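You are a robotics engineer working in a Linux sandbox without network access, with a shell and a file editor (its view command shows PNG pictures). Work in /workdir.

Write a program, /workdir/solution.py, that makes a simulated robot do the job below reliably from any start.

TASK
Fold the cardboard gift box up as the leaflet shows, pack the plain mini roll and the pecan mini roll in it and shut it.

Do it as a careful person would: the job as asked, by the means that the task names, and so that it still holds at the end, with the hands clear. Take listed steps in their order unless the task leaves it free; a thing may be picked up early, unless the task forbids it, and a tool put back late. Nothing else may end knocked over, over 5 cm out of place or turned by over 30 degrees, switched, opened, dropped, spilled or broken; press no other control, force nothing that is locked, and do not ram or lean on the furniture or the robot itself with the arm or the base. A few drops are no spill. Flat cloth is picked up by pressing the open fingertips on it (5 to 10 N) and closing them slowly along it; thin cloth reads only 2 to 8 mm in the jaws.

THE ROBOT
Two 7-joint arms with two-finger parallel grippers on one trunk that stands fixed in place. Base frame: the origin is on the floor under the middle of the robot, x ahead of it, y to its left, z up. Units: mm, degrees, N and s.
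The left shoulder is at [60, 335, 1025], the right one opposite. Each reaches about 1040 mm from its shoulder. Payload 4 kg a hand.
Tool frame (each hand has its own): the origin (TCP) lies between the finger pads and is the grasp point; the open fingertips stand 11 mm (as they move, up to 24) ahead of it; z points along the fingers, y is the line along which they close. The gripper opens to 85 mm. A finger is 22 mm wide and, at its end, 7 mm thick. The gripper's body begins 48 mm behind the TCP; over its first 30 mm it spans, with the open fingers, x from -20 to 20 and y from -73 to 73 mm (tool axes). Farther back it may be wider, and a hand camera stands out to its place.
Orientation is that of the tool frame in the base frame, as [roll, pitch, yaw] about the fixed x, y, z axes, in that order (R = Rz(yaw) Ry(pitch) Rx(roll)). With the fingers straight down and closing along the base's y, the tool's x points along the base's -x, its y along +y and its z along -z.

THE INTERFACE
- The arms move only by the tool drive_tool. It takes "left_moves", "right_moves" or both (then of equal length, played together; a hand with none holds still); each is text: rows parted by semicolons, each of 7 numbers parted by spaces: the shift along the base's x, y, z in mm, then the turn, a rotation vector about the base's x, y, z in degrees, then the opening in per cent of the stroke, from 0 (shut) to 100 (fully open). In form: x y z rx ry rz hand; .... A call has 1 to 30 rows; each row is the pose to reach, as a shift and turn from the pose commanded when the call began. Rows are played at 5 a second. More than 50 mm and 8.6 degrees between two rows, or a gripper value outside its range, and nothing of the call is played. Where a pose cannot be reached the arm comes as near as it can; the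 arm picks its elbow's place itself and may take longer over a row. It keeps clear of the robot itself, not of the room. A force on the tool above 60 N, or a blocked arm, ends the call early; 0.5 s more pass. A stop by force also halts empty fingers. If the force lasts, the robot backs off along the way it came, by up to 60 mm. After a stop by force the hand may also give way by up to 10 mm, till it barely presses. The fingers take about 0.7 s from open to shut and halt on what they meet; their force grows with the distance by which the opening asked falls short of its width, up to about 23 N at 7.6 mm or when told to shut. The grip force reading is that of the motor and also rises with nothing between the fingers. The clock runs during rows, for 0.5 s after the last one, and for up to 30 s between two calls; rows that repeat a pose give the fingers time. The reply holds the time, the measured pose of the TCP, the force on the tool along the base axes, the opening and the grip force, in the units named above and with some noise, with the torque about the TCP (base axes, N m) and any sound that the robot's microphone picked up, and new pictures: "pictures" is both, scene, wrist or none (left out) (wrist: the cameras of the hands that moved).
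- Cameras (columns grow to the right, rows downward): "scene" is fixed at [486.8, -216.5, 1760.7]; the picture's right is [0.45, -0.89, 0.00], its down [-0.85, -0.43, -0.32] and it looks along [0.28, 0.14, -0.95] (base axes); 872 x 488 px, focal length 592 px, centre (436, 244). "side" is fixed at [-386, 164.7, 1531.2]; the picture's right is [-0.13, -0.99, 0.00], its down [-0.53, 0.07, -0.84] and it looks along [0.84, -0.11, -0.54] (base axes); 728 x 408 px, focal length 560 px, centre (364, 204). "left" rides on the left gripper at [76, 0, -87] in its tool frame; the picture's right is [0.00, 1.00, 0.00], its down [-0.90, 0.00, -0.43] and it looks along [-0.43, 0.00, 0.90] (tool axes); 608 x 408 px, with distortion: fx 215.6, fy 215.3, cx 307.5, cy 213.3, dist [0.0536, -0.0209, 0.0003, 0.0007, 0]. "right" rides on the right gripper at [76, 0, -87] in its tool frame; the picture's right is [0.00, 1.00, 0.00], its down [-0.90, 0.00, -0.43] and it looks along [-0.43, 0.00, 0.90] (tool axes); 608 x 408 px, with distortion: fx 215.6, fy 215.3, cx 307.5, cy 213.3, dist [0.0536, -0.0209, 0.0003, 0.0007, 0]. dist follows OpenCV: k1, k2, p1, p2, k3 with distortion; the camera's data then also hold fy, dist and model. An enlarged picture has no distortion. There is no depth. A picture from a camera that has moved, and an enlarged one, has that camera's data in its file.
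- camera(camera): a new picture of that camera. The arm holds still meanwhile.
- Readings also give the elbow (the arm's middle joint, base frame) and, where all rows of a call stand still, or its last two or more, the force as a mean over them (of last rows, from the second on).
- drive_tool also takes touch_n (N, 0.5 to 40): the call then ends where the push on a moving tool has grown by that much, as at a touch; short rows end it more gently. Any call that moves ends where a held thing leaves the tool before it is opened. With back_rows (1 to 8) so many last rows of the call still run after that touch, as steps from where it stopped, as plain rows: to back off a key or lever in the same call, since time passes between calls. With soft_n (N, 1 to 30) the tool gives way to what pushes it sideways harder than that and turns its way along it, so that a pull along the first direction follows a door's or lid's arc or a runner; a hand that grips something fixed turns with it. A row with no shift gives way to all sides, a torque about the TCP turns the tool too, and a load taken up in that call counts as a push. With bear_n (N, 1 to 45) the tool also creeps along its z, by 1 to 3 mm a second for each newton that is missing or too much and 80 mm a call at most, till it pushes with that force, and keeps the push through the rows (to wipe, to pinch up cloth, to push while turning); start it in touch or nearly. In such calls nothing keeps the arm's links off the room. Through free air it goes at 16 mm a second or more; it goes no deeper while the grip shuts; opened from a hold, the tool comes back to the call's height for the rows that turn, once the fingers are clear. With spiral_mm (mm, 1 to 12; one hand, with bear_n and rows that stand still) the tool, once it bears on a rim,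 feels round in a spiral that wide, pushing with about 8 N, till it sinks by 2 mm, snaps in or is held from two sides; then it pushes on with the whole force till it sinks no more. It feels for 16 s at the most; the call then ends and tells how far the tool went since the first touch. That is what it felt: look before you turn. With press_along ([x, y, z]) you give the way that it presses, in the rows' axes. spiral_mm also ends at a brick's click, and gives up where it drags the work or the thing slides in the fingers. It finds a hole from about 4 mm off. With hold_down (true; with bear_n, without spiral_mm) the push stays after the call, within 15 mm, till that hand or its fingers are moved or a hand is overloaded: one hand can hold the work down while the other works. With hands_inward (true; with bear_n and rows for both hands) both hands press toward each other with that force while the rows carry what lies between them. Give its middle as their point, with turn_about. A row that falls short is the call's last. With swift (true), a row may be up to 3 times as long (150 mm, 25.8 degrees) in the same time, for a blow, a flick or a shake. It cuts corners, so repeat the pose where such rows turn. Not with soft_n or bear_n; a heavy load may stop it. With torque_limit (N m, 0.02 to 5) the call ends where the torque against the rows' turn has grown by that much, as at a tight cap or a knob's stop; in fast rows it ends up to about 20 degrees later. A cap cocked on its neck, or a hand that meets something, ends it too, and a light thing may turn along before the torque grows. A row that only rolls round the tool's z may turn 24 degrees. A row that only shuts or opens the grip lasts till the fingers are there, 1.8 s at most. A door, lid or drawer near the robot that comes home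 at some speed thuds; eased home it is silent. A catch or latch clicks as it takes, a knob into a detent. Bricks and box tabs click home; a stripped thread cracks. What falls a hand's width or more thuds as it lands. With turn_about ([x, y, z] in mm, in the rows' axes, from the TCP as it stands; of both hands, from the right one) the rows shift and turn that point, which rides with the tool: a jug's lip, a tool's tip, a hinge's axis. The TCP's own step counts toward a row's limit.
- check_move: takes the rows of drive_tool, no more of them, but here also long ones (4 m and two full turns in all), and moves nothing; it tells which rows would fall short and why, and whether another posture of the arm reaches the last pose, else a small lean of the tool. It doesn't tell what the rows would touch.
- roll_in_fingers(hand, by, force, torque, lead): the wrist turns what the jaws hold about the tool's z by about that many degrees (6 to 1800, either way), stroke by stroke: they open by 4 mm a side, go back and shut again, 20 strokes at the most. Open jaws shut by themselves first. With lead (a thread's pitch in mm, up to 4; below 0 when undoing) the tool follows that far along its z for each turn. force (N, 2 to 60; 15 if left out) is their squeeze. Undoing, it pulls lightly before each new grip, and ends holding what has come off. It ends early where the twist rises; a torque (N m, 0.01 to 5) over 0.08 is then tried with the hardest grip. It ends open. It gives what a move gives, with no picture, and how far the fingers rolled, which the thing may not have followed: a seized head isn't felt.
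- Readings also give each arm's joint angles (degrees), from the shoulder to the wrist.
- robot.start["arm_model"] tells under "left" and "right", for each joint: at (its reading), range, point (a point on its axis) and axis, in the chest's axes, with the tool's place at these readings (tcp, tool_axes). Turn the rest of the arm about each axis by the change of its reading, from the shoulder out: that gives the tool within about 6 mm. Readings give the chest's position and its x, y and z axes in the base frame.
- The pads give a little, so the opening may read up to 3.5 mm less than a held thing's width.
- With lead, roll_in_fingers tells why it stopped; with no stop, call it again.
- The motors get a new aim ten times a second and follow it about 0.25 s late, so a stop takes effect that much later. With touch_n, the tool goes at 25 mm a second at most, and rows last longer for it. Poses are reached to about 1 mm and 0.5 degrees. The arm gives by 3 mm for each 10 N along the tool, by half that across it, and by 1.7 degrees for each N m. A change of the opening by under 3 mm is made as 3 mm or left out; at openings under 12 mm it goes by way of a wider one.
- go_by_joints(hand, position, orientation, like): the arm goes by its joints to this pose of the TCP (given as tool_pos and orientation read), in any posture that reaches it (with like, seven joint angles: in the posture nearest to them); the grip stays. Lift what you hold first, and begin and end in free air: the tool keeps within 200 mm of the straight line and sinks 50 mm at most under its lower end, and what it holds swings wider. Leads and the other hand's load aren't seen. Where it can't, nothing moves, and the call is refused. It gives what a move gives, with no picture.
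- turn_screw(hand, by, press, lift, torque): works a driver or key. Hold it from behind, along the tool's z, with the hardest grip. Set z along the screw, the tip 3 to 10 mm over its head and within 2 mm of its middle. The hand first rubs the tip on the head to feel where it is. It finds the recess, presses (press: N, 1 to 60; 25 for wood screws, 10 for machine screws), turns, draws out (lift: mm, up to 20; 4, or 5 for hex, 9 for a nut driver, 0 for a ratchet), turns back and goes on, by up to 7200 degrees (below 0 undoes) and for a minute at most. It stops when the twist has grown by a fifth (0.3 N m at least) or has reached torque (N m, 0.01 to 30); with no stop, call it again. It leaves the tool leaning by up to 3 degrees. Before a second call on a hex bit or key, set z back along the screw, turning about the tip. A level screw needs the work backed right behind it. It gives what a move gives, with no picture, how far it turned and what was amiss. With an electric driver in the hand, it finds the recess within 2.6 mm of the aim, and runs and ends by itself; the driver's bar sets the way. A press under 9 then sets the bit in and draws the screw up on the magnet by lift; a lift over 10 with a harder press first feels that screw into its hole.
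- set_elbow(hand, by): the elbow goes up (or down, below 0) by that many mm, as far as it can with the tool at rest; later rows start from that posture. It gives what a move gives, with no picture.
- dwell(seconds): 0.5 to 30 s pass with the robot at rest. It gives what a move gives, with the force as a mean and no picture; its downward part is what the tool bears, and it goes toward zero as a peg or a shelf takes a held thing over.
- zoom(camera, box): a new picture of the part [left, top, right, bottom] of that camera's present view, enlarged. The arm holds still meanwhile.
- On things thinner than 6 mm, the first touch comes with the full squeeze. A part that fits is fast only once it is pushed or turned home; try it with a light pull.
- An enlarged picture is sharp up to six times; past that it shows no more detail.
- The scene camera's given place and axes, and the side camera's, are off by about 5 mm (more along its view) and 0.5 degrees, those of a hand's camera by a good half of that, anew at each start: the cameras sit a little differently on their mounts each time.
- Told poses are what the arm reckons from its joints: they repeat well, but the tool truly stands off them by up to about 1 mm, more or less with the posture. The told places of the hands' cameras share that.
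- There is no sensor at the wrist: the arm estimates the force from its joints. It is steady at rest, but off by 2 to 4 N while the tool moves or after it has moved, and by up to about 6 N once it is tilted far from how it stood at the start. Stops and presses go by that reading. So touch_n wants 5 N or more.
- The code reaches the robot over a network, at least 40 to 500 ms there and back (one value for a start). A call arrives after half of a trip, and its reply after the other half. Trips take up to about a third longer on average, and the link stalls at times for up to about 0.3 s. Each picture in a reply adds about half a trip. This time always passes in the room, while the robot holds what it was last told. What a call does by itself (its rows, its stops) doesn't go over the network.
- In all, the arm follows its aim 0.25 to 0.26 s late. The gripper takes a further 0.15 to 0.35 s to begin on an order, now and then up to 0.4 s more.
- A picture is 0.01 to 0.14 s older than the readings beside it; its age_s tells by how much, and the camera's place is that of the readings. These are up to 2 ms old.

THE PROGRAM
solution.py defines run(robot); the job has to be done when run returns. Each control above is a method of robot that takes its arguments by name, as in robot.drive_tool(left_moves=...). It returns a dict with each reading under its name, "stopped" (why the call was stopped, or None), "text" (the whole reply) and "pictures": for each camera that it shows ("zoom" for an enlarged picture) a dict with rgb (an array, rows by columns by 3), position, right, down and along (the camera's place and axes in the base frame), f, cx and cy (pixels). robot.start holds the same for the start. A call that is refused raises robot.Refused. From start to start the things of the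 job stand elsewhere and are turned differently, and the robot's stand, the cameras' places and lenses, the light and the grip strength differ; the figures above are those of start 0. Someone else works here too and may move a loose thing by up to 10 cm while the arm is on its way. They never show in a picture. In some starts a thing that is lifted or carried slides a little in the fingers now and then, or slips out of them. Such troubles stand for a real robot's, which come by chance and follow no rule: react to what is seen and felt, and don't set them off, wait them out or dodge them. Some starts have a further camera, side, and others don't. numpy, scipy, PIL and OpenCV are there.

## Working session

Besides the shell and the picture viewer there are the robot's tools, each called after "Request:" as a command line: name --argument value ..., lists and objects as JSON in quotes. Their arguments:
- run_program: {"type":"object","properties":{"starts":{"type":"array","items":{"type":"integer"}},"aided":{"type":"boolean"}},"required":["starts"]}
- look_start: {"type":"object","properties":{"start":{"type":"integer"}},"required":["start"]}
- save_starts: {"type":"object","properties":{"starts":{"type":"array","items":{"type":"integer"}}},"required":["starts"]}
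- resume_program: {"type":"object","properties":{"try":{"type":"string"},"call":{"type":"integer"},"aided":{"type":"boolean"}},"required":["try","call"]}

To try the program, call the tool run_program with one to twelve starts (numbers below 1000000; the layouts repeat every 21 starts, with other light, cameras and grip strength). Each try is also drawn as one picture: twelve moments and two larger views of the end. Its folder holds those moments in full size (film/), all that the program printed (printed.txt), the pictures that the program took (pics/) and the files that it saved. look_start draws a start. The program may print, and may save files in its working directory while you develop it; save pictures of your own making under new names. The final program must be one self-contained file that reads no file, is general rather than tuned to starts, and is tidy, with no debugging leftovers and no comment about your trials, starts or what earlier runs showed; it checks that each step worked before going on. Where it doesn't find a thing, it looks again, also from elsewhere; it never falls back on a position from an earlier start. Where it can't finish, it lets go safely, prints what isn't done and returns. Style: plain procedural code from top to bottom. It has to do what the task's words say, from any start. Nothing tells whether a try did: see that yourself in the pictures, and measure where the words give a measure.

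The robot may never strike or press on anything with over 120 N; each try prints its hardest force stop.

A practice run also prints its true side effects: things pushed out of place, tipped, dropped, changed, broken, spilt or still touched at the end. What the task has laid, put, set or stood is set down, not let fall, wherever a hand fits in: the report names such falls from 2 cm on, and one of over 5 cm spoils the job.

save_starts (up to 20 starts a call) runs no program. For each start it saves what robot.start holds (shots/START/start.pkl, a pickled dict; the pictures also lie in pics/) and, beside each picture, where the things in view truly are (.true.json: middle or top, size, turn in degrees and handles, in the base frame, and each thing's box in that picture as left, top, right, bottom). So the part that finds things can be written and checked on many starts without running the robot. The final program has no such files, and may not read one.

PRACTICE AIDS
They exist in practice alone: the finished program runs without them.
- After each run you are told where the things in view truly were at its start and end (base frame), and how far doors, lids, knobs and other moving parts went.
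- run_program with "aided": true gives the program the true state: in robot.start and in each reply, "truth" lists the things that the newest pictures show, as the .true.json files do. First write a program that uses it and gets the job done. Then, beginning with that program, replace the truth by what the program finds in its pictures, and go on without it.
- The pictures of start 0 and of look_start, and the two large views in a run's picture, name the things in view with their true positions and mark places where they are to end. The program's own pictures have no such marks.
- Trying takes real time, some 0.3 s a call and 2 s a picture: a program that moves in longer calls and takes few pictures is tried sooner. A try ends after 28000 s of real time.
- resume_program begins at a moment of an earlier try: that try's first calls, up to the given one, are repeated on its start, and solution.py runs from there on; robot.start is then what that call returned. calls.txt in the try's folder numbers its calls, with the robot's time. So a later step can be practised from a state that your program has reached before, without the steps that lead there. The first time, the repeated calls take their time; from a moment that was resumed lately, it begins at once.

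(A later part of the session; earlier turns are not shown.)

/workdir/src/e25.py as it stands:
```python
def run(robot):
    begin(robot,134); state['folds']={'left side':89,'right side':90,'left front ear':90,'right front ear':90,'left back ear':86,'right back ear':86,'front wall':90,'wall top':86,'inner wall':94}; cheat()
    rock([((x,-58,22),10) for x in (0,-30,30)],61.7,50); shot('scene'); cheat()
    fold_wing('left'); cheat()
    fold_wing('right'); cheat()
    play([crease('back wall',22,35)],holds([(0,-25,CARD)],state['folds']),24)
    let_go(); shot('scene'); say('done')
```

```bash
cd /workdir && ls && wc -l lib/* src/e25.py && cat lib/a_base.py lib/b_box.py
```

```text
fake.py
last.sh
lib
log.txt
mk.sh
my
pics
runs
shots
solution.py
src
start0
  304 lib/a_base.py
   50 lib/b_box.py
  105 lib/c_plan.py
  259 lib/d_ops.py
   59 lib/x_dev.py
    7 src/e25.py
  784 total
import itertools
import re

import cv2
import numpy as np
from scipy.optimize import least_squares
from scipy.spatial import cKDTree
from scipy.spatial.transform import Rotation

HANDS = ("left", "right")
OTHER = {"left": "right", "right": "left"}
X, Y, Z = np.eye(3)
TABLE = 740.0

# What is known of the robot and the room while the job runs.
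state = {}


class Trouble(Exception):
    """A step cannot be carried out."""


# ---------------------------------------------------------------- poses (4 x 4 matrices)

def unit(vector):
    vector = np.asarray(vector, float)
    return vector / np.linalg.norm(vector)


def shift(x=0.0, y=0.0, z=0.0):
    pose = np.eye(4)
    pose[:3, 3] = x, y, z
    return pose


def turn(axis, degrees, about=(0, 0, 0)):
    pose = np.eye(4)
    pose[:3, :3] = cv2.Rodrigues(unit(axis) * np.radians(degrees))[0]
    pose[:3, 3] = about - pose[:3, :3] @ about
    return pose


def aim(point, along, across):
    """The pose at a point whose z runs along one direction and whose y runs across."""
    along = unit(along)
    across = unit(across - along * np.dot(across, along))
    pose = shift(*point)
    pose[:3, :3] = np.column_stack([np.cross(across, along), across, along])
    return pose


def carry(pose, points):
    return np.asarray(points, float) @ pose[:3, :3].T + pose[:3, 3]


def flat_pose(x, y, yaw):
    return shift(x, y, TABLE) @ turn(Z, yaw)


def yaw_of(pose):
    return np.degrees(np.arctan2(pose[1, 0], pose[0, 0]))


def turn_between(first, second):
    """The rotation vector, in degrees, that takes one pose to another."""
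    return np.degrees(Rotation.from_matrix(second[:3, :3] @ first[:3, :3].T).as_rotvec())


def between(first, second, step=45.0, swing=8.0):
    """Poses on the straight way from one pose to another, without the first."""
    way, spin = second[:3, 3] - first[:3, 3], turn_between(first, second)
    count = int(max(1, np.ceil(np.linalg.norm(way) / step), np.ceil(np.linalg.norm(spin) / swing)))
    parts = np.arange(1, count + 1)[:, None] / count
    poses = np.tile(first, (count, 1, 1))
    poses[:, :3, 3] += parts * way
    poses[:, :3, :3] = Rotation.from_rotvec(parts * np.radians(spin)).as_matrix() @ first[:3, :3]
    return list(poses)


# ---------------------------------------------------------------- the arms

UPPER_ARM, FOREARM, WRIST_TO_TCP = 420.8, 314.4, 309.5
SHOULDER = {"left": np.array([60.0, 335, 1025]), "right": np.array([60.0, -335, 1025])}
REACH = 724.0
STROKE = 85.0
PAD = 22.0
HALF_TURN = turn(Z, 180)

# Balls (x, y, z, radius in the tool frame) that cover a hand; the first six ride with the fingers.
HAND_BALLS = np.array([
    [0, 4, 8, 13], [0, -4, 8, 13], [0, 9, -20, 17], [0, -9, -20, 17], [0, 40, -56, 24], [0, -40, -56, 24],
    [0, 0, -62, 28], [0, 0, -98, 44], [0, 0, -138, 46], [0, 0, -180, 48], [0, 0, -225, 48],
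    [0, 0, -270, 50], [0, 0, -310, 56], [79, 0, -97, 30], [45, 0, -118, 24], [63, 24, -152, 38],
    [63, -24, -152, 38], [-50, 0, -102, 24]], float)
BALL_TRAVEL = np.array([.5, -.5, .5, -.5, .17, -.17] + [0] * 12)
RADII = np.concatenate([HAND_BALLS[:, 3], [48] * 4, [60], [54] * 5])


def tip(opening):
    """How far the fingertips stand ahead of the TCP."""
    return float(np.interp(opening, [0, 20, 40, 60, 70, 85], [24.3, 23.9, 22.0, 18.3, 15.8, 11.0]))


def posture(hand, poses):
    """With the elbow up: wrist, elbow, the wrist's distance, and the elbow's and wrist's angles."""
    wrist = poses[:, :3, 3] - WRIST_TO_TCP * poses[:, :3, 2]
    way = wrist - SHOULDER[hand]
    distance = np.linalg.norm(way, axis=1, keepdims=True)
    way = way / distance
    span = np.clip(distance, 150, UPPER_ARM + FOREARM - 1)
    ahead = (UPPER_ARM ** 2 - FOREARM ** 2 + span ** 2) / (2 * span)
    side = np.cross(Z, way)
    side /= np.linalg.norm(side, axis=1, keepdims=True)
    upper = ahead * way + np.sqrt(UPPER_ARM ** 2 - ahead ** 2) * np.cross(way, side)
    lower = (span * way - upper) / FOREARM
    local = np.stack([np.cross(side, lower), side, lower], 1) @ poses[:, :3, :3]
    angles = np.degrees([np.arccos(np.clip((upper * lower).sum(1) / UPPER_ARM, -1, 1)),
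                         np.arctan2(local[:, 1, 2], local[:, 0, 2]),
                         np.arccos(np.clip(local[:, 2, 2], -1, 1)),
                         np.arctan2(-local[:, 2, 1], local[:, 2, 0])]).T
    return wrist, SHOULDER[hand] + upper, distance[:, 0], angles


def balls(hand, poses, opening):
    """Centres (poses x balls x 3) of the balls that cover the whole arm."""
    poses = np.reshape(poses, (-1, 4, 4))
    wrist, elbow = posture(hand, poses)[:2]
    local = HAND_BALLS[:, :3] + np.multiply.outer(opening, np.outer(BALL_TRAVEL, Y))
    parts = np.arange(1, 6)[:, None] / 5
    return np.concatenate([local @ poses[:, :3, :3].transpose(0, 2, 1) + poses[:, None, :3, 3],
                           wrist[:, None] + parts * (elbow - wrist)[:, None],
                           elbow[:, None] + parts * (SHOULDER[hand] - elbow)[:, None]], 1)


def arm_gap(first, second):
    """The least room between two arms, over all the poses of each."""
    first, second = first.reshape(-1, 3), second.reshape(-1, 3)
    squares = (first ** 2).sum(1)[:, None] + (second ** 2).sum(1) - 2 * first @ second.T
    radii = np.resize(RADII, len(first))[:, None] + np.resize(RADII, len(second))
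    return (np.sqrt(np.maximum(squares, 0)) - radii).min()


def block_gap(centres, block, radii=RADII):
    """The least room between balls and a block, given as its pose and its two corners."""
    pose, low, high = block
    local = (centres - pose[:3, 3]) @ pose[:3, :3]
    outside = np.maximum(np.maximum(low - local, local - high), 0)
    return (np.linalg.norm(outside, axis=-1) - radii).min()


def strain(hand, poses, opening=0.0, blocks=None):
    """How badly an arm manages a run of poses: below 1 with ease, from 10 on not at all."""
    poses = np.reshape(poses, (-1, 4, 4))
    distance, angles = posture(hand, poses)[2:]
    angles = np.degrees(np.unwrap(np.radians(angles), axis=0))
    centres = balls(hand, poses, opening)
    blocks = state["blocks"].values() if blocks is None else blocks
    spare = [(REACH - distance.max()) / 25, (140 - angles[:, 0].max()) / 15, (150 - abs(angles[:, 1]).max()) / 30,
             (116 - angles[:, 2].max()) / 12, (angles[:, 2].min() - 12) / 15, (174 - abs(angles[:, 3]).max()) / 20,
             ((centres[:, 4:, 2] - RADII[4:]).min() - TABLE) / 8]
    spare += [(block_gap(centres, block) - 10) / 30 for block in blocks]
    return sum(map(shortfall, spare))


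def shortfall(spare):
    """The cost of a margin: nothing from 1 up, 10 and more once it is used up."""
    return 0.0 if spare >= 1 else 3 * (1 - spare) ** 2 if spare >= 0 else 10 - spare


# ---------------------------------------------------------------- driving

def call(control, **arguments):
    reply = getattr(state["robot"], control)(**arguments)
    state["reply"].update(reply)
    return reply


def measured(hand):
    pose = shift(*state["reply"][hand + "_tool_pos"])
    pose[:3, :3] = Rotation.from_euler("xyz", state["reply"][hand + "_orientation"], degrees=True).as_matrix()
    return pose


def force(hand):
    return np.array(state["reply"][hand + "_contact_force"])


def width(hand):
    return state["reply"][hand + "_grip_width"]


def drive(paths, openings=None, step=45.0, swing=8.0, may_stop=False, **options):
    """Take one hand or both through poses, with one opening (mm) a hand or one for each pose."""
    rows = {}
    for hand, poses in paths.items():
        wanted = np.broadcast_to((openings or {}).get(hand, state["opening"][hand]), len(poses))
        last, rows[hand] = state["aim"][hand], []
        for pose, opening in zip(poses, wanted):
            rows[hand] += [(part, opening) for part in between(last, pose, step, swing)]
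            last = pose
    count, first = max(map(len, rows.values())), 0
    while first < count:
        moves = {}
        for hand in rows:
            start = state["aim"][hand]
            part = [rows[hand][min(i, len(rows[hand]) - 1)] for i in range(first, min(count, first + 30))]
            moves[hand + "_moves"] = ";".join(
                " ".join("%.2f" % n for n in (*(pose - start)[:3, 3], *turn_between(start, pose), opening / STROKE * 100))
                for pose, opening in part)
            state["aim"][hand], state["opening"][hand] = part[-1]
        reply = call("drive_tool", pictures="none", **moves, **options)
        short = "out of reach" in reply["text"]
        if reply["stopped"] or short or "bear_n" in options:
            for hand in rows:
                state["aim"][hand] = measured(hand)
        brushed = re.match(r"stopped in row (\d+).*left the tool", reply["stopped"] or "")
        first += int(brushed[1]) if brushed else 30
        if brushed and not may_stop:
            continue
        if short or reply["stopped"] and not may_stop:
            raise Trouble("a move ended early: %s" % (reply["stopped"] or "out of reach"))
        if reply["stopped"]:
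            break
    return reply


def move(hand, *poses, opening=None, **options):
    return drive({hand: poses}, None if opening is None else {hand: opening}, **options)


def grip(hand, opening):
    """Open or shut the fingers where the hand stands."""
    return move(hand, *[state["aim"][hand]] * 3, opening=opening)


def nudge(hand, way, **options):
    return move(hand, shift(*way) @ state["aim"][hand], **options)


def swing_over(hand, first, second):
    """Poses from one to another, rolled the way round that the wrist allows."""
    axis = np.cross(first[:3, 2], second[:3, 2]) + 1e-9 * X
    tilt = np.degrees(np.arccos(np.clip(first[:3, 2] @ second[:3, 2], -1, 1)))
    roll = yaw_of(np.linalg.inv(turn(axis, tilt) @ first) @ second)
    ends = posture(hand, np.array([first, second]))[3]
    change = ends[1, 3] - ends[0, 3] + (ends[1, 1] - ends[0, 1]) * np.cos(np.radians(ends[:, 2].mean()))
    roll += 360 * np.round((change - roll) / 360)
    way = second[:3, 3] - first[:3, 3]
    count = int(max(1, np.ceil(np.linalg.norm(way) / 42), np.ceil(np.hypot(tilt, roll) / 7.8)))
    poses = [turn(axis, tilt * k / count) @ first @ turn(Z, roll * k / count) for k in range(1, count + 1)]
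    for k, pose in enumerate(poses, 1):
        pose[:3, 3] = first[:3, 3] + way * k / count
    return poses


def route(hand, goal, opening):
    """The best way through free air to a pose, and its cost."""
    start = state["aim"][hand]
    other = balls(OTHER[hand], state["aim"][OTHER[hand]], state["opening"][OTHER[hand]])
    blocks = [*state["blocks"].values(), carton_block()]
    ends = balls(hand, np.array([start, goal]), opening)
    room = min(30.0, arm_gap(ends, other) - 5)
    floor = max(strain(hand, pose, opening, blocks) for pose in (start, goal))
    toward_shoulder = unit((SHOULDER[hand] - (start + goal)[:3, 3] / 2) * [1, 1, 0])
    sideways = np.cross(Z, toward_shoulder)
    best = (np.inf, None)
    for rise, back, aside in itertools.product((0, 70, 160, 260), (0, 100, 200), (0, 120, -120)):
        detour = rise * Z + back * toward_shoulder + aside * sideways
        if np.linalg.norm(detour) / 200 > best[0]:
            continue
        stops = [start, shift(*detour) @ start, shift(*detour) @ goal, goal] if detour.any() else [start, goal]
        poses = [pose for leg in zip(stops, stops[1:]) for pose in swing_over(hand, *leg)]
        cost = np.linalg.norm(detour) / 200 + max(0, strain(hand, poses, opening, blocks) - floor)
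        cost += shortfall((arm_gap(balls(hand, np.array(poses), opening), other) - room) / 40)
        best = min(best, (cost, poses), key=lambda entry: entry[0])
    return best


def travel(hand, goal, opening=None):
    """Go through free air to a pose, and keep the elbow up."""
    opening = state["opening"][hand] if opening is None else opening
    state["aim"][hand] = measured(hand)
    cost, poses = route(hand, goal, max(opening, state["opening"][hand]))
    if cost >= 3 and np.linalg.norm((state["aim"][OTHER[hand]] - rest_pose(OTHER[hand]))[:3, 3]) > 5 \
            and OTHER[hand] not in state["busy"]:
        travel(OTHER[hand], rest_pose(OTHER[hand]))
        cost, poses = route(hand, goal, max(opening, state["opening"][hand]))
    if cost >= 10:
        raise Trouble("no free way for the %s hand" % hand)
    for first in range(0, len(poses), 15):
        move(hand, *poses[first:first + 15], opening=opening)
        raise_elbow(hand)
    state["aim"][hand] = measured(hand)


def raise_elbow(hand):
    lack = posture(hand, measured(hand)[None])[1][0, 2] - state["reply"][hand + "_elbow"][2]
    if lack > 8:
        call("set_elbow", hand=hand, by=float(lack))


def rest_pose(hand):
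    side = 1 if hand == "left" else -1
    return aim((330, side * 440, 1060), -Z, -Y)


# ---------------------------------------------------------------- the carton
# The box frame lies on the table under the middle of the base: x runs along the back wall, y towards the lid.

CARD = 3.0


def mirrored(half):
    return half + [(-x, y) for x, y in reversed(half)]


# Each panel: the panel it hangs on, a point of its crease, the way it extends, and its outline in the flat blank.
PANELS = {
    "base": (None, None, None, mirrored([(84, -61.6), (84, 61.7)])),
    "front wall": ("base", (0, -61.6), -Y, mirrored([(85.5, -61.6), (85.5, -110.6)])),
    "wall top": ("front wall", (0, -110.6), -Y, mirrored([(82, -110.6), (82, -117.2)])),
    "inner wall": ("wall top", (0, -117.2), -Y, mirrored([(82, -117.2), (78.5, -163.5)])),
    "back wall": ("base", (0, 61.7), Y, mirrored([(84.5, 61.7), (84.5, 110.6)])),
    "lid": ("back wall", (0, 110.6), Y, mirrored([(80, 110.6), (80, 223.8)])),
    "flap": ("lid", (0, 223.8), Y, mirrored([(75, 223.8), (63.5, 266)])),
}
SIDES = {"left": -1, "right": 1}
for _name, _s in SIDES.items():
    PANELS[_name + " side"] = ("base", (84 * _s, 0), X * _s, [
        (x * _s, y) for x, y in [(84, -58.2), (133.3, -58.2), (133.3, 58.2), (84, 58.2)]])
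    PANELS[_name + " front ear"] = (_name + " side", (109 * _s, -58.2), -Y, [
        (x * _s, y) for x, y in [(87, -58.2), (87, -117.3), (121, -117.3), (131.5, -97), (131.5, -58.2)]])
    PANELS[_name + " back ear"] = (_name + " side", (109 * _s, 58.2), Y, [
        (x * _s, y) for x, y in [(87, 58.2), (87, 116), (121, 116), (131.5, 96), (131.5, 58.2)]])
    PANELS[_name + " wing"] = ("lid", (79.5 * _s, 170), X * _s, [
        (x * _s, y) for x, y in [(80, 119), (87, 120), (95, 126), (103, 137), (112, 150), (120.5, 163),
                                 (120.5, 202.5), (80, 218.5)]])


def panel_pose(name, folds):
    """What takes a panel's points from the flat blank to their place in the box frame."""
    parent, crease, way, _ = PANELS[name]
    if parent is None:
        return np.eye(4)
    return panel_pose(parent, folds) @ turn(np.cross(way, Z), folds.get(name, 0), np.array([*crease, CARD / 2]))


def outline(name, folds, height=CARD / 2):
    return carry(panel_pose(name, folds), [(x, y, height) for x, y in PANELS[name][3]])


def carton_block():
    corners = np.concatenate([outline(name, state["folds"]) for name in PANELS])
    return state["box"], corners.min(0) - [0, 0, 50], corners.max(0)
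```

```bash
cd /workdir && cat lib/c_plan.py lib/d_ops.py
```

```text
# ---------------------------------------------------------------- who does what

def card_points(folds):
    """Points spread over all the panels."""
    points = []
    for name in PANELS:
        corners = outline(name, folds)
        rim = np.concatenate([np.linspace(a, b, 2 + int(np.linalg.norm(b - a) / 8))
                              for a, b in zip(corners, np.roll(corners, 1, 0))])
        points += [rim, (rim + corners.mean(0)) / 2]
    return np.concatenate(points)


def holds(points, folds):
    """Poses (box frame) in which a shut fingertip presses on one of the points and clears the card."""
    card = cKDTree(card_points(folds))
    found = []
    for point, azimuth, lean, roll in itertools.product(points, range(0, 360, 30), (30, 45), (0, 180)):
        pose = (shift(*point) @ turn(Z, azimuth) @ turn(Y, lean) @ aim((-PAD / 2, 0, tip(0)), -Z, Y)
                @ turn(Z, roll))
        if (card.query(carry(pose, HAND_BALLS[2:, :3]))[0] - HAND_BALLS[2:, 3]).min() > 2:
            found.append(pose)
    return found


def best_plan(ways, opening, presses, box):
    """The cheapest (cost, worker, way, hold) among a step's ways of working and of holding."""
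    best = (np.inf, None, None, None)
    for worker in HANDS:
        holder = OTHER[worker]
        held = sorted((strain(holder, box @ pose), k) for k, pose in enumerate(presses))
        for way, poses in ways.items():
            cost = strain(worker, box @ np.array(poses), opening)
            if not presses:
                best = min(best, (cost, worker, way, None), key=lambda plan: plan[0])
                continue
            working = balls(worker, box @ np.array(poses), opening)
            for extra, k in held:
                if cost + extra >= best[0]:
                    break
                extra += shortfall((arm_gap(working, balls(holder, box @ presses[k], 0)) - 8) / 50)
                best = min(best, (cost + extra, worker, way, presses[k]), key=lambda plan: plan[0])
    return best


def above(pose, height):
    """The same pose with its fingertips at a height over the table."""
    return shift(z=height + tip(0) - pose[2, 3]) @ pose


def work(hand, *poses, **options):
    """Move a hand through poses given in the box frame."""
    return move(hand, *[state["box"] @ pose for pose in poses], **options)


def lift_clear(hand):
    """Raise a hand until its fingertips are over the carton's top."""
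    lack = TABLE + carton_block()[2][2] + 50 - state["aim"][hand][2, 3]
    if lack > 0:
        nudge(hand, lack * Z)
    state["busy"].discard(hand)


def hover(pose):
    return above(pose, max(carton_block()[2][2] + 30, pose[2, 3]))


def press_on(hand, pose, newtons=28):
    """Hold the carton down with a fingertip."""
    travel(hand, state["box"] @ hover(pose), 0)
    state["busy"].add(hand)
    work(hand, shift(z=6) @ pose)
    work(hand, shift(z=-newtons / 2) @ pose, step=5)
    state["held"] = (hand, measured(hand)[:3, 3], state["box"])


def follow_holder():
    """The carton slides with the fingertip that holds it."""
    hand, place, box = state["held"]
    state["box"] = shift(*(measured(hand)[:2, 3] - place[:2])) @ box


def prepare(ways, opening, presses=(), newtons=28):
    """Choose hands for a step, set the holding one down and bring the working one over its first pose."""
    cost, worker, way, press = best_plan(ways, opening, presses, state["box"])
    print('PLAN cost %.1f' % cost, worker, way, None if press is None else press[:3, 2:].T.round(1).tolist())
    if cost >= 10:
        explain(ways, opening, presses)
        raise Trouble("out of reach")
    if press is not None:
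        travel(worker, rest_pose(worker))
    if press is None:
        travel(OTHER[worker], rest_pose(OTHER[worker]))
    else:
        press_on(OTHER[worker], press, newtons)
    travel(worker, state["box"] @ hover(ways[way][0]), np.ravel(opening)[0])
    state["busy"].add(worker)
    return worker, way


def let_go():
    for hand in sorted(HANDS, key=lambda hand: hand == state.get("held", [None])[0]):
        lift_clear(hand)


# ---------------------------------------------------------------- folding

def raise_panel(name, along, length, peak, points):
    """Lift a panel that lies on the table by its edge, and bend it past its place so that it stays up."""
    _, crease, out, _ = PANELS[name]
    axis = np.cross(Z, out)
    origin = np.array([*crease, 0]) + along * abs(axis)

    def pad_at(roll, reach, height, opening=70):
        pose = aim(origin + reach * out + height * Z, -Z, out)
        return turn(axis, 3.5, pose[:3, 3]) @ pose @ shift(0, -opening / 2, -tip(opening)) @ turn(Z, roll)

    def pad_on(roll, angle, opening=70):
        cos, sin = np.cos(np.radians(angle)), np.sin(np.radians(angle))
        radius = length if angle < 90 else length - 11
        below = np.interp(angle, [30, 60, 80], [4, 8, 11]) if angle < 90 else 0
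        return pad_at(roll, radius * cos + 1.5 * sin - 1, 1.5 + radius * sin - 1.5 * cos - below, opening)

    ways = {roll: [pad_at(roll, length + 5, 0), pad_on(roll, 102), pad_on(roll, peak, 15)] for roll in (0, 180)}
    hand, roll = prepare(ways, (70, 70, 15), holds(points, state["folds"]))
    work(hand, pad_at(roll, length + 5, 6))
    work(hand, pad_at(roll, length + 5, -1.5), pad_at(roll, length, -1.5), step=4)
    say('near',hand)
    inward = -state["box"][:3, :3] @ out
    rises = [0, 0, 0, 0, 0, 2, *np.arange(4, 0.65 * length, 3)]
    move(hand, *[shift(z=rise) @ state["aim"][hand] for rise in rises], bear_n=15, press_along=inward.tolist())
    say('bear',hand)
    state["aim"][hand] = shift(*(4 * inward)) @ state["aim"][hand]
    follow_holder()
    work(hand, *[pad_on(roll, angle) for angle in (47, 55, 65, 75)])
    state["aim"][hand] = measured(hand)
    follow_holder()
    work(hand, *[pad_on(roll, angle) for angle in (87, 95, 102)])
    say('110',hand)
    follow_holder()
    openings = np.linspace(65, 15, 11)
    work(hand, *[pad_on(roll, 104, opening) for opening in openings], opening=openings)
    follow_holder()
    work(hand, *[pad_on(roll, angle, 15) for angle in np.linspace(110, peak, 6)])
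    call("dwell", seconds=5)
    say('peak',hand)
    work(hand, *[pad_on(roll, angle, 15) for angle in np.linspace(peak, 100, 4)], pad_at(roll, 1, length + 8, 15))
    state["folds"][name] = 0.62 * (peak - 10)
    let_go()
    say('done')


def pinch_at(point, across, roll=0):
    """Fingers down, with their tips at a point and closing along a direction."""
    return aim(point, -Z, across) @ turn(Z, roll) @ shift(z=-tip(0))


def fold_ear(side, end):
    """Pinch an ear and turn it in, past its place so that it stays there."""
    name, s, e = "%s %s ear" % (side, end), SIDES[side], 1 if end == "back" else -1
    crease = np.array([84 * s, 58.2 * e, 0])

    def pinch(roll, angle, outward=0):
        return turn(Z * s * e, angle, crease) @ pinch_at(crease + (outward * s, 36 * e, 33), X, roll)

    ways = {roll: [pinch(roll, 0, 16)] + [pinch(roll, angle) for angle in np.linspace(0, 150, 7)] for roll in (0, 180)}
    hand, roll = prepare(ways, [60] + [0] * 7, holds([(0, -130 * e, CARD), (-30 * s, -20 * e, CARD)], state["folds"]), 20)
    work(hand, pinch(roll, 0, 16))
    work(hand, *[pinch(roll, 0, outward) for outward in (16, 13, 10, 7, 4, 2, 0, 0, 0)], opening=(52, 44, 36, 28, 20, 12, 0, 0, 0))
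    say('pinch',hand)
    work(hand, *[pinch(roll, angle) for angle in np.linspace(0, 150, 20)])
    call("dwell", seconds=4)
    say('peak',hand)
    work(hand, *[pinch(roll, angle) for angle in np.linspace(150, 88, 9)])
    grip(hand, 24)
    state["folds"][name] = 88
    let_go()
    say('done')


def rock(handles, crease, angle):
    """Take the tray by a wall and tip it over a crease, so that the table bends up what lies beyond."""
    pivot = np.array([0, crease, 0.0])
    ways = {}
    for k, (point, thick) in enumerate(handles):
        for roll in (0, 180):
            ways[k, roll] = [turn(X, -np.sign(crease) * a, pivot) @ pinch_at(point, Y, roll)
                             for a in np.linspace(0, angle, 10)]
    hand, way = prepare(ways, 30)
    poses = ways[way]
    work(hand, poses[0])
    grip(hand, 0)
    say('pinch',hand)
    work(hand, *poses[:5])
    say('half',hand)
    work(hand, *poses[5:])
    call("dwell", seconds=4)
    say('peak',hand)
    work(hand, *poses[::-1])
    grip(hand, 30)
    say('down',hand)
    cheat()
    let_go()
    say('done')


def jaws(outer, inner, z):
    """Fingers down, with the faces of their pads at two places along the box and their tips at a height."""
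    return aim((0, (outer + inner) / 2, z + tip(inner - outer)), -Z, Y), inner - outer


def play(variants, presses=(), newtons=28):
    """Work through one of the variants, a list of strokes made of poses with openings, with the best hand."""
    ways = {(k, roll): [pose @ turn(Z, roll) for stroke in strokes for pose, _ in stroke]
            for k, strokes in enumerate(variants) for roll in (0, 180)}
    hand, (k, roll) = prepare(ways, [opening for stroke in variants[0] for _, opening in stroke], presses, newtons)
    for n, stroke in enumerate(variants[k]):
        work(hand, *[pose @ turn(Z, roll) for pose, _ in stroke], opening=[opening for _, opening in stroke])
        say('s%d' % n, hand)
    return hand


# The two long strips: the way they lie, and how far their last crease and their edge are from the base.
STRIPS = {"front wall": (np.eye(4), 55.6, 101.9), "back wall": (HALF_TURN, 162.1, 204.3)}


def stand_up(wall, depth):
    """Strokes that push a strip upright with one pad and pinch it, so far below its edge."""
    side, _, length = STRIPS[wall]

    def behind_edge(angle, back=0):
        y, z = -60.6 - length * np.cos(np.radians(angle)) - back, length * np.sin(np.radians(angle)) - 11.5
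        return jaws(y, y + 70, z)

    start = state["folds"][wall]
    strokes = [[behind_edge(start, 16)] + [behind_edge(angle) for angle in np.linspace(start, 89, 12)],
               [jaws(-63.1, -63.1 + gap, length - below) for gap, below in np.linspace((65, 13), (15, 24), 6)]
               + [jaws(-63.1, -48.1, length - below) for below in np.linspace(24, depth, 4)]
               + [jaws(-61.6, -61.6, length - depth)] * 3]
    return placed(side, strokes)


def placed(pose, strokes):
    return [[(pose @ part, opening) for part, opening in stroke] for stroke in strokes]


def crease(wall, low, tilt):
    """Strokes that stand a strip up, pinch its last panel and bend that in by swinging the strip out under it."""
    side, radius, length = STRIPS[wall]

    def pinched(angle, lean, opening=0):
        hinge = np.array([0, -61.6, 1.5 + radius])
        way = carry(turn(X, 90 - angle, np.array([0, -61.6, 1.5])), hinge) - hinge
        return shift(*way) @ turn(X, -lean, hinge) @ jaws(-61.6, -61.6, length - 28)[0], opening

    return stand_up(wall, 28) + placed(side, [
        [pinched(*step) for step in np.linspace((90, 0), (low, tilt), 12)] + [pinched(low, tilt)] * 15,
        [pinched(*step) for step in np.linspace((low, tilt), (44, 0), 5)] + [pinched(44, 0, 48)] * 3])


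def fold_wing(side):
    s = SIDES[side]

    def pushing(angle, clear=0):
        cos, sin = np.cos(np.radians(angle)), np.sin(np.radians(angle))
        normal = np.array([s * sin, cos, 0])
        point = np.array([79.5 * s, 61.7, 130]) + 32 * np.array([s * cos, -sin, 0]) + (1.5 + clear) * normal
        return pinch_at(point + np.clip(normal * 3, -1, 1) * [8, 11, 0], X)

    def leaning(lean, place):
        return [[(shift(-s * place) @ turn(Y, -s * lean, carry(pose, (0, 0, tip(opening)))) @ pose, opening)
                 for pose, opening in stroke] for stroke in stand_up("back wall", 52)]

    clamp = play([leaning(lean, 10) for lean in (35,)], holds([(0, -25, CARD), (40 * s, -20, CARD)], state["folds"]), 24)
    state["folds"].update({"back wall": 90})
    nudge(clamp, -4 * Z); say('down', clamp)
    hand = OTHER[clamp]
    lift_clear(hand)
    poses = [pushing(0, 14)] + [pushing(a) for a in np.linspace(0, 158, 20)]
    working = balls(clamp, state["aim"][clamp], 0)
    def cost(way):
        run = state["box"] @ np.array(way)
        return strain(hand, run) + shortfall((arm_gap(working, balls(hand, run, 0)) - 8) / 50)
    poses = min(([turn(Y, s * lean, carry(pose, (0, 0, tip(0)))) @ pose @ turn(Z, roll) for pose in poses] for roll in (0, 180) for lean in (0, 20)), key=cost)
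    print('cost', cost(poses), poses[0][:3, 2])
    travel(hand, state["box"] @ hover(poses[0]), 0)
    work(hand, *poses[:6]); say('a', hand, clamp)
    work(hand, *poses[6:13]); say('b', hand, clamp)
    work(hand, *poses[13:])
    call("dwell", seconds=5); say('peak', hand, clamp)
    work(hand, *poses[:8:-1]); say('back', hand)
    state["folds"][side + " wing"] = 92
    lift_clear(hand)
    travel(hand, rest_pose(hand))
    nudge(clamp, 4 * Z)
    grip(clamp, 15)
    nudge(clamp, 30 * Z)
    grip(clamp, 60)
    work(clamp, *[shift(0, 20 * k, -4 * k) @ np.linalg.inv(state["box"]) @ state["aim"][clamp] for k in range(1, 7)])
    state["folds"]["back wall"] = 51
    let_go(); shot('scene')
    say('done')


def roll_front():
    """Roll the inner wall over the ears and squeeze it home."""
    def on_face(front, top, inner, radius, outer=None):
        folds = {"front wall": front, "wall top": top, "inner wall": inner}
        point = carry(panel_pose("inner wall", folds), (0, -117.2 - radius, 0))
        face = point[1] + 1 - 3.5 * (1 + np.clip((180 - front - top - inner) / 20, -1, 1))
        return jaws(face - 48 if outer is None else outer, face, point[2])

    start = state["folds"]["front wall"]
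    strokes = [[on_face(start - 14, 0, 44, 33)] + [on_face(front, 3, 50, 33) for front in np.linspace(start, 90, 6)],
           [on_face(90, *step) for step in np.linspace((5, 60, 33), (11, 95, 36), 5)],
           [on_face(90, *step) for step in np.linspace((12, 103, 37, -72), (13, 135, 42, -63), 7)],
           [jaws(-63, -63 + gap, z) for gap, z in np.linspace((24, 17), (14, 13), 4)] + [(jaws(-57, -57, 12)[0], 0)] * 4,
           [(jaws(-58, -58, z)[0], 0) for z in (10, 8, 6, 4, 6, 8, 10)]]
    hand = play([[[(shift(40) @ p, o) for p, o in stroke] for stroke in strokes]], holds([(0, 48, CARD)], state["folds"]), 30)
    state["folds"].update({"front wall": 90, "wall top": 86, "inner wall": 94})
    other = OTHER[hand]
    lift_clear(other)
    working = balls(hand, state["aim"][hand], 10)
    press = min(holds([(-55, -58, 55)], state["folds"]), key=lambda p: strain(other, state["box"] @ p) + shortfall((arm_gap(working, balls(other, state["box"] @ p, 0)) - 8) / 50))
    print(press[:3, 2:].T)
    grip(hand, 13); say('loose', hand)
    press_on(other, press, 20); say('press', other, hand)
    nudge(other, -5 * Z, step=1); say('press', other, hand)
    nudge(other, -5 * Z, step=1); say('press', other, hand)
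    grip(hand, 0); say('shut', other, hand)
    nudge(other, -5 * Z, step=1); say('press', other, hand)
    grip(hand, 13); say('loose', other, hand)
    grip(hand, 30)
    let_go()
    say('done')


def shut_lid():
    """Push the back wall up, and the lid over and down."""
    def on_lid(back, lid, radius, press=0):
        point = carry(panel_pose("lid", {"back wall": back, "lid": lid}), (0, 110.6 + radius, 0))
        edge = np.clip((180 - back - lid) / 20, -1, 1) * PAD / 2
        return shift(z=-press) @ pinch_at(point + edge * Y, X), 0

    def behind(back, gap=0):
        return shift(0, gap, -12) @ on_lid(back, 0, 114.7)[0], 0

    start = state["folds"]["back wall"]
    play([[[behind(start, 14)] + [behind(back) for back in np.linspace(start, 88, 14)],
           [on_lid(90, lid, 100) for lid in np.linspace(8, 40, 6)],
           [on_lid(90, lid, 100) for lid in np.linspace(45, 60, 5)],
           [on_lid(90, lid, 100) for lid in np.linspace(62, 75, 6)],
           [on_lid(90, lid, 100) for lid in np.linspace(77, 90, 6)],
           [on_lid(90, 90, 100, press) for press in (2, 4, 6, 8, 8, 8, 8, 8, 8)],
           [on_lid(90, 90, 100, 8)] * 28,
           [on_lid(90, 90, 100, press) for press in (4, 0, -4, -8)]]],
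         [p for p in holds([(x, -60, 52) for x in (-60, 0, 60)], {**state["folds"], "back wall": 90, "lid": 75}) if p[1, 2] > 0.3], 14)
    state["folds"].update({"back wall": 90, "lid": 90})
    let_go()
    call("dwell", seconds=5)
    shot("scene")
    say('done')
```

```bash
cd /workdir && cat lib/x_dev.py src/e25.py mk.sh last.sh fake.py
```

```text
# ---------------------------------------------------------------- development aids
import builtins
np.set_printoptions(precision=1, suppress=True, linewidth=200)
LOG = open('log.txt', 'w')
def print(*a): builtins.print(*a, file=LOG, flush=True)
SHORT = {'left side':'LS','right side':'RS','left front ear':'LFE','right front ear':'RFE','left back ear':'LBE','right back ear':'RBE','front wall':'FW','wall top':'WT','inner wall':'IW','back wall':'BW','lid':'LID','flap':'FL','left wing':'LW','right wing':'RW'}
def truth():
    return {t['name'].replace('cardboard gift box','').replace('lid ','').strip():t for t in state['reply'].get('truth') or []}
def tfolds():
    return {n:t['now'] for n,t in truth().items() if 'now' in t}
def tbox():
    T=truth(); M={'':(0,0),'back wall':(0,61.7),'front wall':(0,-61.6),'left side':(-84,0),'right side':(84,0)}
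    A=[m for n,m in M.items() if n in T]; B=[T[n]['pivot' if n else 'centre'][:2] for n in M if n in T]
    A=np.array(A,float);B=np.array(B,float);A0=A-A.mean(0);B0=B-B.mean(0)
    a=np.degrees(np.arctan2((A0[:,0]*B0[:,1]-A0[:,1]*B0[:,0]).sum(),(A0*B0).sum())) if len(A)>2 else T['']['yaw']
    c=B.mean(0)-turn(Z,a)[:2,:2]@A.mean(0)
    return flat_pose(c[0],c[1],a)
def cheat():
    state['box']=tbox(); state['folds'].update(tfolds())
def say(tag,*hands):
    r=state['reply']; B=state['box']; T=truth(); out=[tag,'#%d'%state['calls']]
    for h in hands:
        m=measured(h)
        out.append('| %s%s e%s F%s w%.1f'%(h[0],carry(np.linalg.inv(B),m[:3,3]).round(),B[:3,:3].T@(m-state['aim'][h])[:3,3],B[:3,:3].T@force(h),width(h)))
    if '' in T:
        t=T['']; out.append('| box%s y%d t%d'%(carry(np.linalg.inv(B),t['centre']).round(),(t['yaw']-yaw_of(B)+180)%360-180,t['tilt']))
    seen=state.setdefault('said',{})
    for n,a in tfolds().items():
        if abs(a-seen.get(n,0))>1.2: out.append('%s=%.0f'%(SHORT[n],a)); seen[n]=a
    print(*out)
_call=call
def call(control,**kw):
    r=_call(control,**kw); state['calls']+=1
    for l in r['text'].split('\n'):
        if l.startswith('heard') or 'out of reach' in l: print('   ',l[:200])
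    if 'would meet' in r['text']:
        A,B=[balls(h,measured(h),width(h))[0] for h in HANDS]; D=np.linalg.norm(A[:,None]-B,axis=2)-RADII[:,None]-RADII
        print('    MEET',[(int(D.flat[k]),*map(int,np.unravel_index(k,D.shape))) for k in np.argsort(D,axis=None)[:4]],[round(posture(h,measured(h)[None])[1][0,2]-r[h+'_elbow'][2]) for h in HANDS])
    if r.get('stopped'): print('    STOP',r['stopped'][:100])
    return r
def begin(robot,calls=0):
    state.update(robot=robot,reply=dict(robot.start),blocks={},folds={},busy=set(),calls=calls)
    state['aim']={h:measured(h) for h in HANDS}
    state['opening']={h:min(85,width(h)) if width(h)>3.5 else 0 for h in HANDS}
def shot(*cams):
    for c in cams: call('camera',camera=c)
def explain(ways,opening,presses,box=None):
    box=state['box'] if box is None else box
    for w in HANDS:
        for way,poses in ways.items():
            W=box@np.array(poses); A=balls(w,W,opening).reshape(-1,3); res=[]; n=len(RADII)
            for p in presses:
                B=balls(OTHER[w],box@p,0)[0]; D=np.linalg.norm(A[:,None]-B,axis=2)-np.resize(RADII,len(A))[:,None]-RADII
                i,j=np.unravel_index(D.argmin(),D.shape); c=strain(OTHER[w],box@p)
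                res.append((round(c+shortfall((D.min()-8)/50),1),round(D.min()),int(i//n),int(i%n),int(j),round(c,1),p[:3,2].round(1).tolist(),round(p[2,0],1)))
            q=posture(w,W)
            print(w,way,'%.1f'%strain(w,W,opening),'reach %d'%q[2].max(),q[3].min(0).round(),q[3].max(0).round(),*[str(r).replace('np.float64','') for r in sorted(res)[:2]])
def run(robot):
    begin(robot,134); state['folds']={'left side':89,'right side':90,'left front ear':90,'right front ear':90,'left back ear':86,'right back ear':86,'front wall':90,'wall top':86,'inner wall':94}; cheat()
    rock([((x,-58,22),10) for x in (0,-30,30)],61.7,50); shot('scene'); cheat()
    fold_wing('left'); cheat()
    fold_wing('right'); cheat()
    play([crease('back wall',22,35)],holds([(0,-25,CARD)],state['folds']),24)
    let_go(); shot('scene'); say('done')
#!/bin/bash
# usage: mk.sh main.py [start for the dry run]
cd /workdir; cat lib/[a-w]_*.py lib/x_dev.py $1 > solution.py
if [ -n "$2" ]; then python fake.py $2 > /tmp/fake.txt 2>&1; if grep -qE 'Traceback|TROUBLE' /tmp/fake.txt; then tail -12 /tmp/fake.txt | cut -c1-220; mv solution.py /tmp/bad.py; else tail -1 /tmp/fake.txt; fi; fi
#!/bin/bash
cd /workdir; d=$(ls -dt runs/* | head -1); echo $d $(tail -1 $d/calls.txt); cat $d/log.txt | grep -Ev "${1:-^XX}"; tail -2 $d/printed.txt
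import sys,pickle,runpy,time,numpy as np,os
from scipy.spatial.transform import Rotation as Rot
class Fake:
    class Refused(Exception): pass
    def __init__(s,n):
        s.start=pickle.load(open(f'/workdir/shots/{n}/start.pkl','rb')); s.r={k:v for k,v in s.start.items() if k!='pictures'}; s.n=0; s.t=0
        s.r['text']=''; s.r['stopped']=None
        for h in ('left','right'): s.r[h+'_elbow']=[0,0,3000]
    def drive_tool(s,**kw):
        s.n+=1
        for h in ('left','right'):
            if h+'_moves' in kw:
                R=np.array([[float(x) for x in r.split()] for r in kw[h+'_moves'].split(';')]); assert len(R)<=30
                A=np.vstack([np.zeros(7),R]); assert np.linalg.norm(np.diff(A[:,:3],axis=0),axis=1).max()<50
                Q=Rot.from_rotvec(A[:,3:6],degrees=True); assert np.degrees((Q[1:]*Q[:-1].inv()).magnitude()).max()<8.6
                assert 0<=R[:,6].min() and R[:,6].max()<=100
                s.r[h+'_tool_pos']=list(s.r[h+'_tool_pos']+R[-1,:3]); s.r[h+'_orientation']=list((Q[-1]*Rot.from_euler('xyz',s.r[h+'_orientation'],degrees=True)).as_euler('xyz',degrees=True))
                s.r[h+'_grip_width']=R[-1,6]*.85; k=len(R)
        s.t+=k*.2+.8; s.r['time']=s.t
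        return dict(s.r)
    def dwell(s,seconds): s.t+=seconds; return dict(s.r)
    def camera(s,**kw): return dict(s.r)
    def set_elbow(s,**kw): return dict(s.r)
LAY={0:(560.8,26.2,11.6),1:(534,-49,59.2),2:(637,271,52.1),3:(614,179,-163.4),4:(583,-18,-170.3),5:(642,236,158.4),6:(546,-10,-107.1),7:(532,-80,37.2),8:(606,230,-175.5),9:(453,-201,-27.8),10:(529,321,42.2),11:(402,-216,151.4),12:(559,88,93),13:(612,59,28.8),14:(439,-251,37.6),15:(645,218,-157),16:(577.8,218.5,-132.1),17:(582,95,68.8),18:(488,153,57.6),19:(697,270,47.4),20:(571,162,12.1)}
if __name__=='__main__':
    os.chdir('/tmp')
    for n in map(int,sys.argv[1:]):
        G={}; exec(compile(open('/workdir/solution.py').read(),'solution.py','exec'),G)
        def cheat():
            if 'box' not in G['state']: G['state']['box']=G['flat_pose'](*LAY[n])
            G['state']['folds'].setdefault('back wall',19)
        G['cheat']=cheat; G['say']=lambda *a:None; G['print']=print
        r=Fake(n); t=time.time()
        try: G['run'](r)
        except G['Trouble'] as e: print('TROUBLE',e)
        print('start',n,'calls',r.n,'sim',round(r.t),'cpu %.1f'%(time.time()-t))
```

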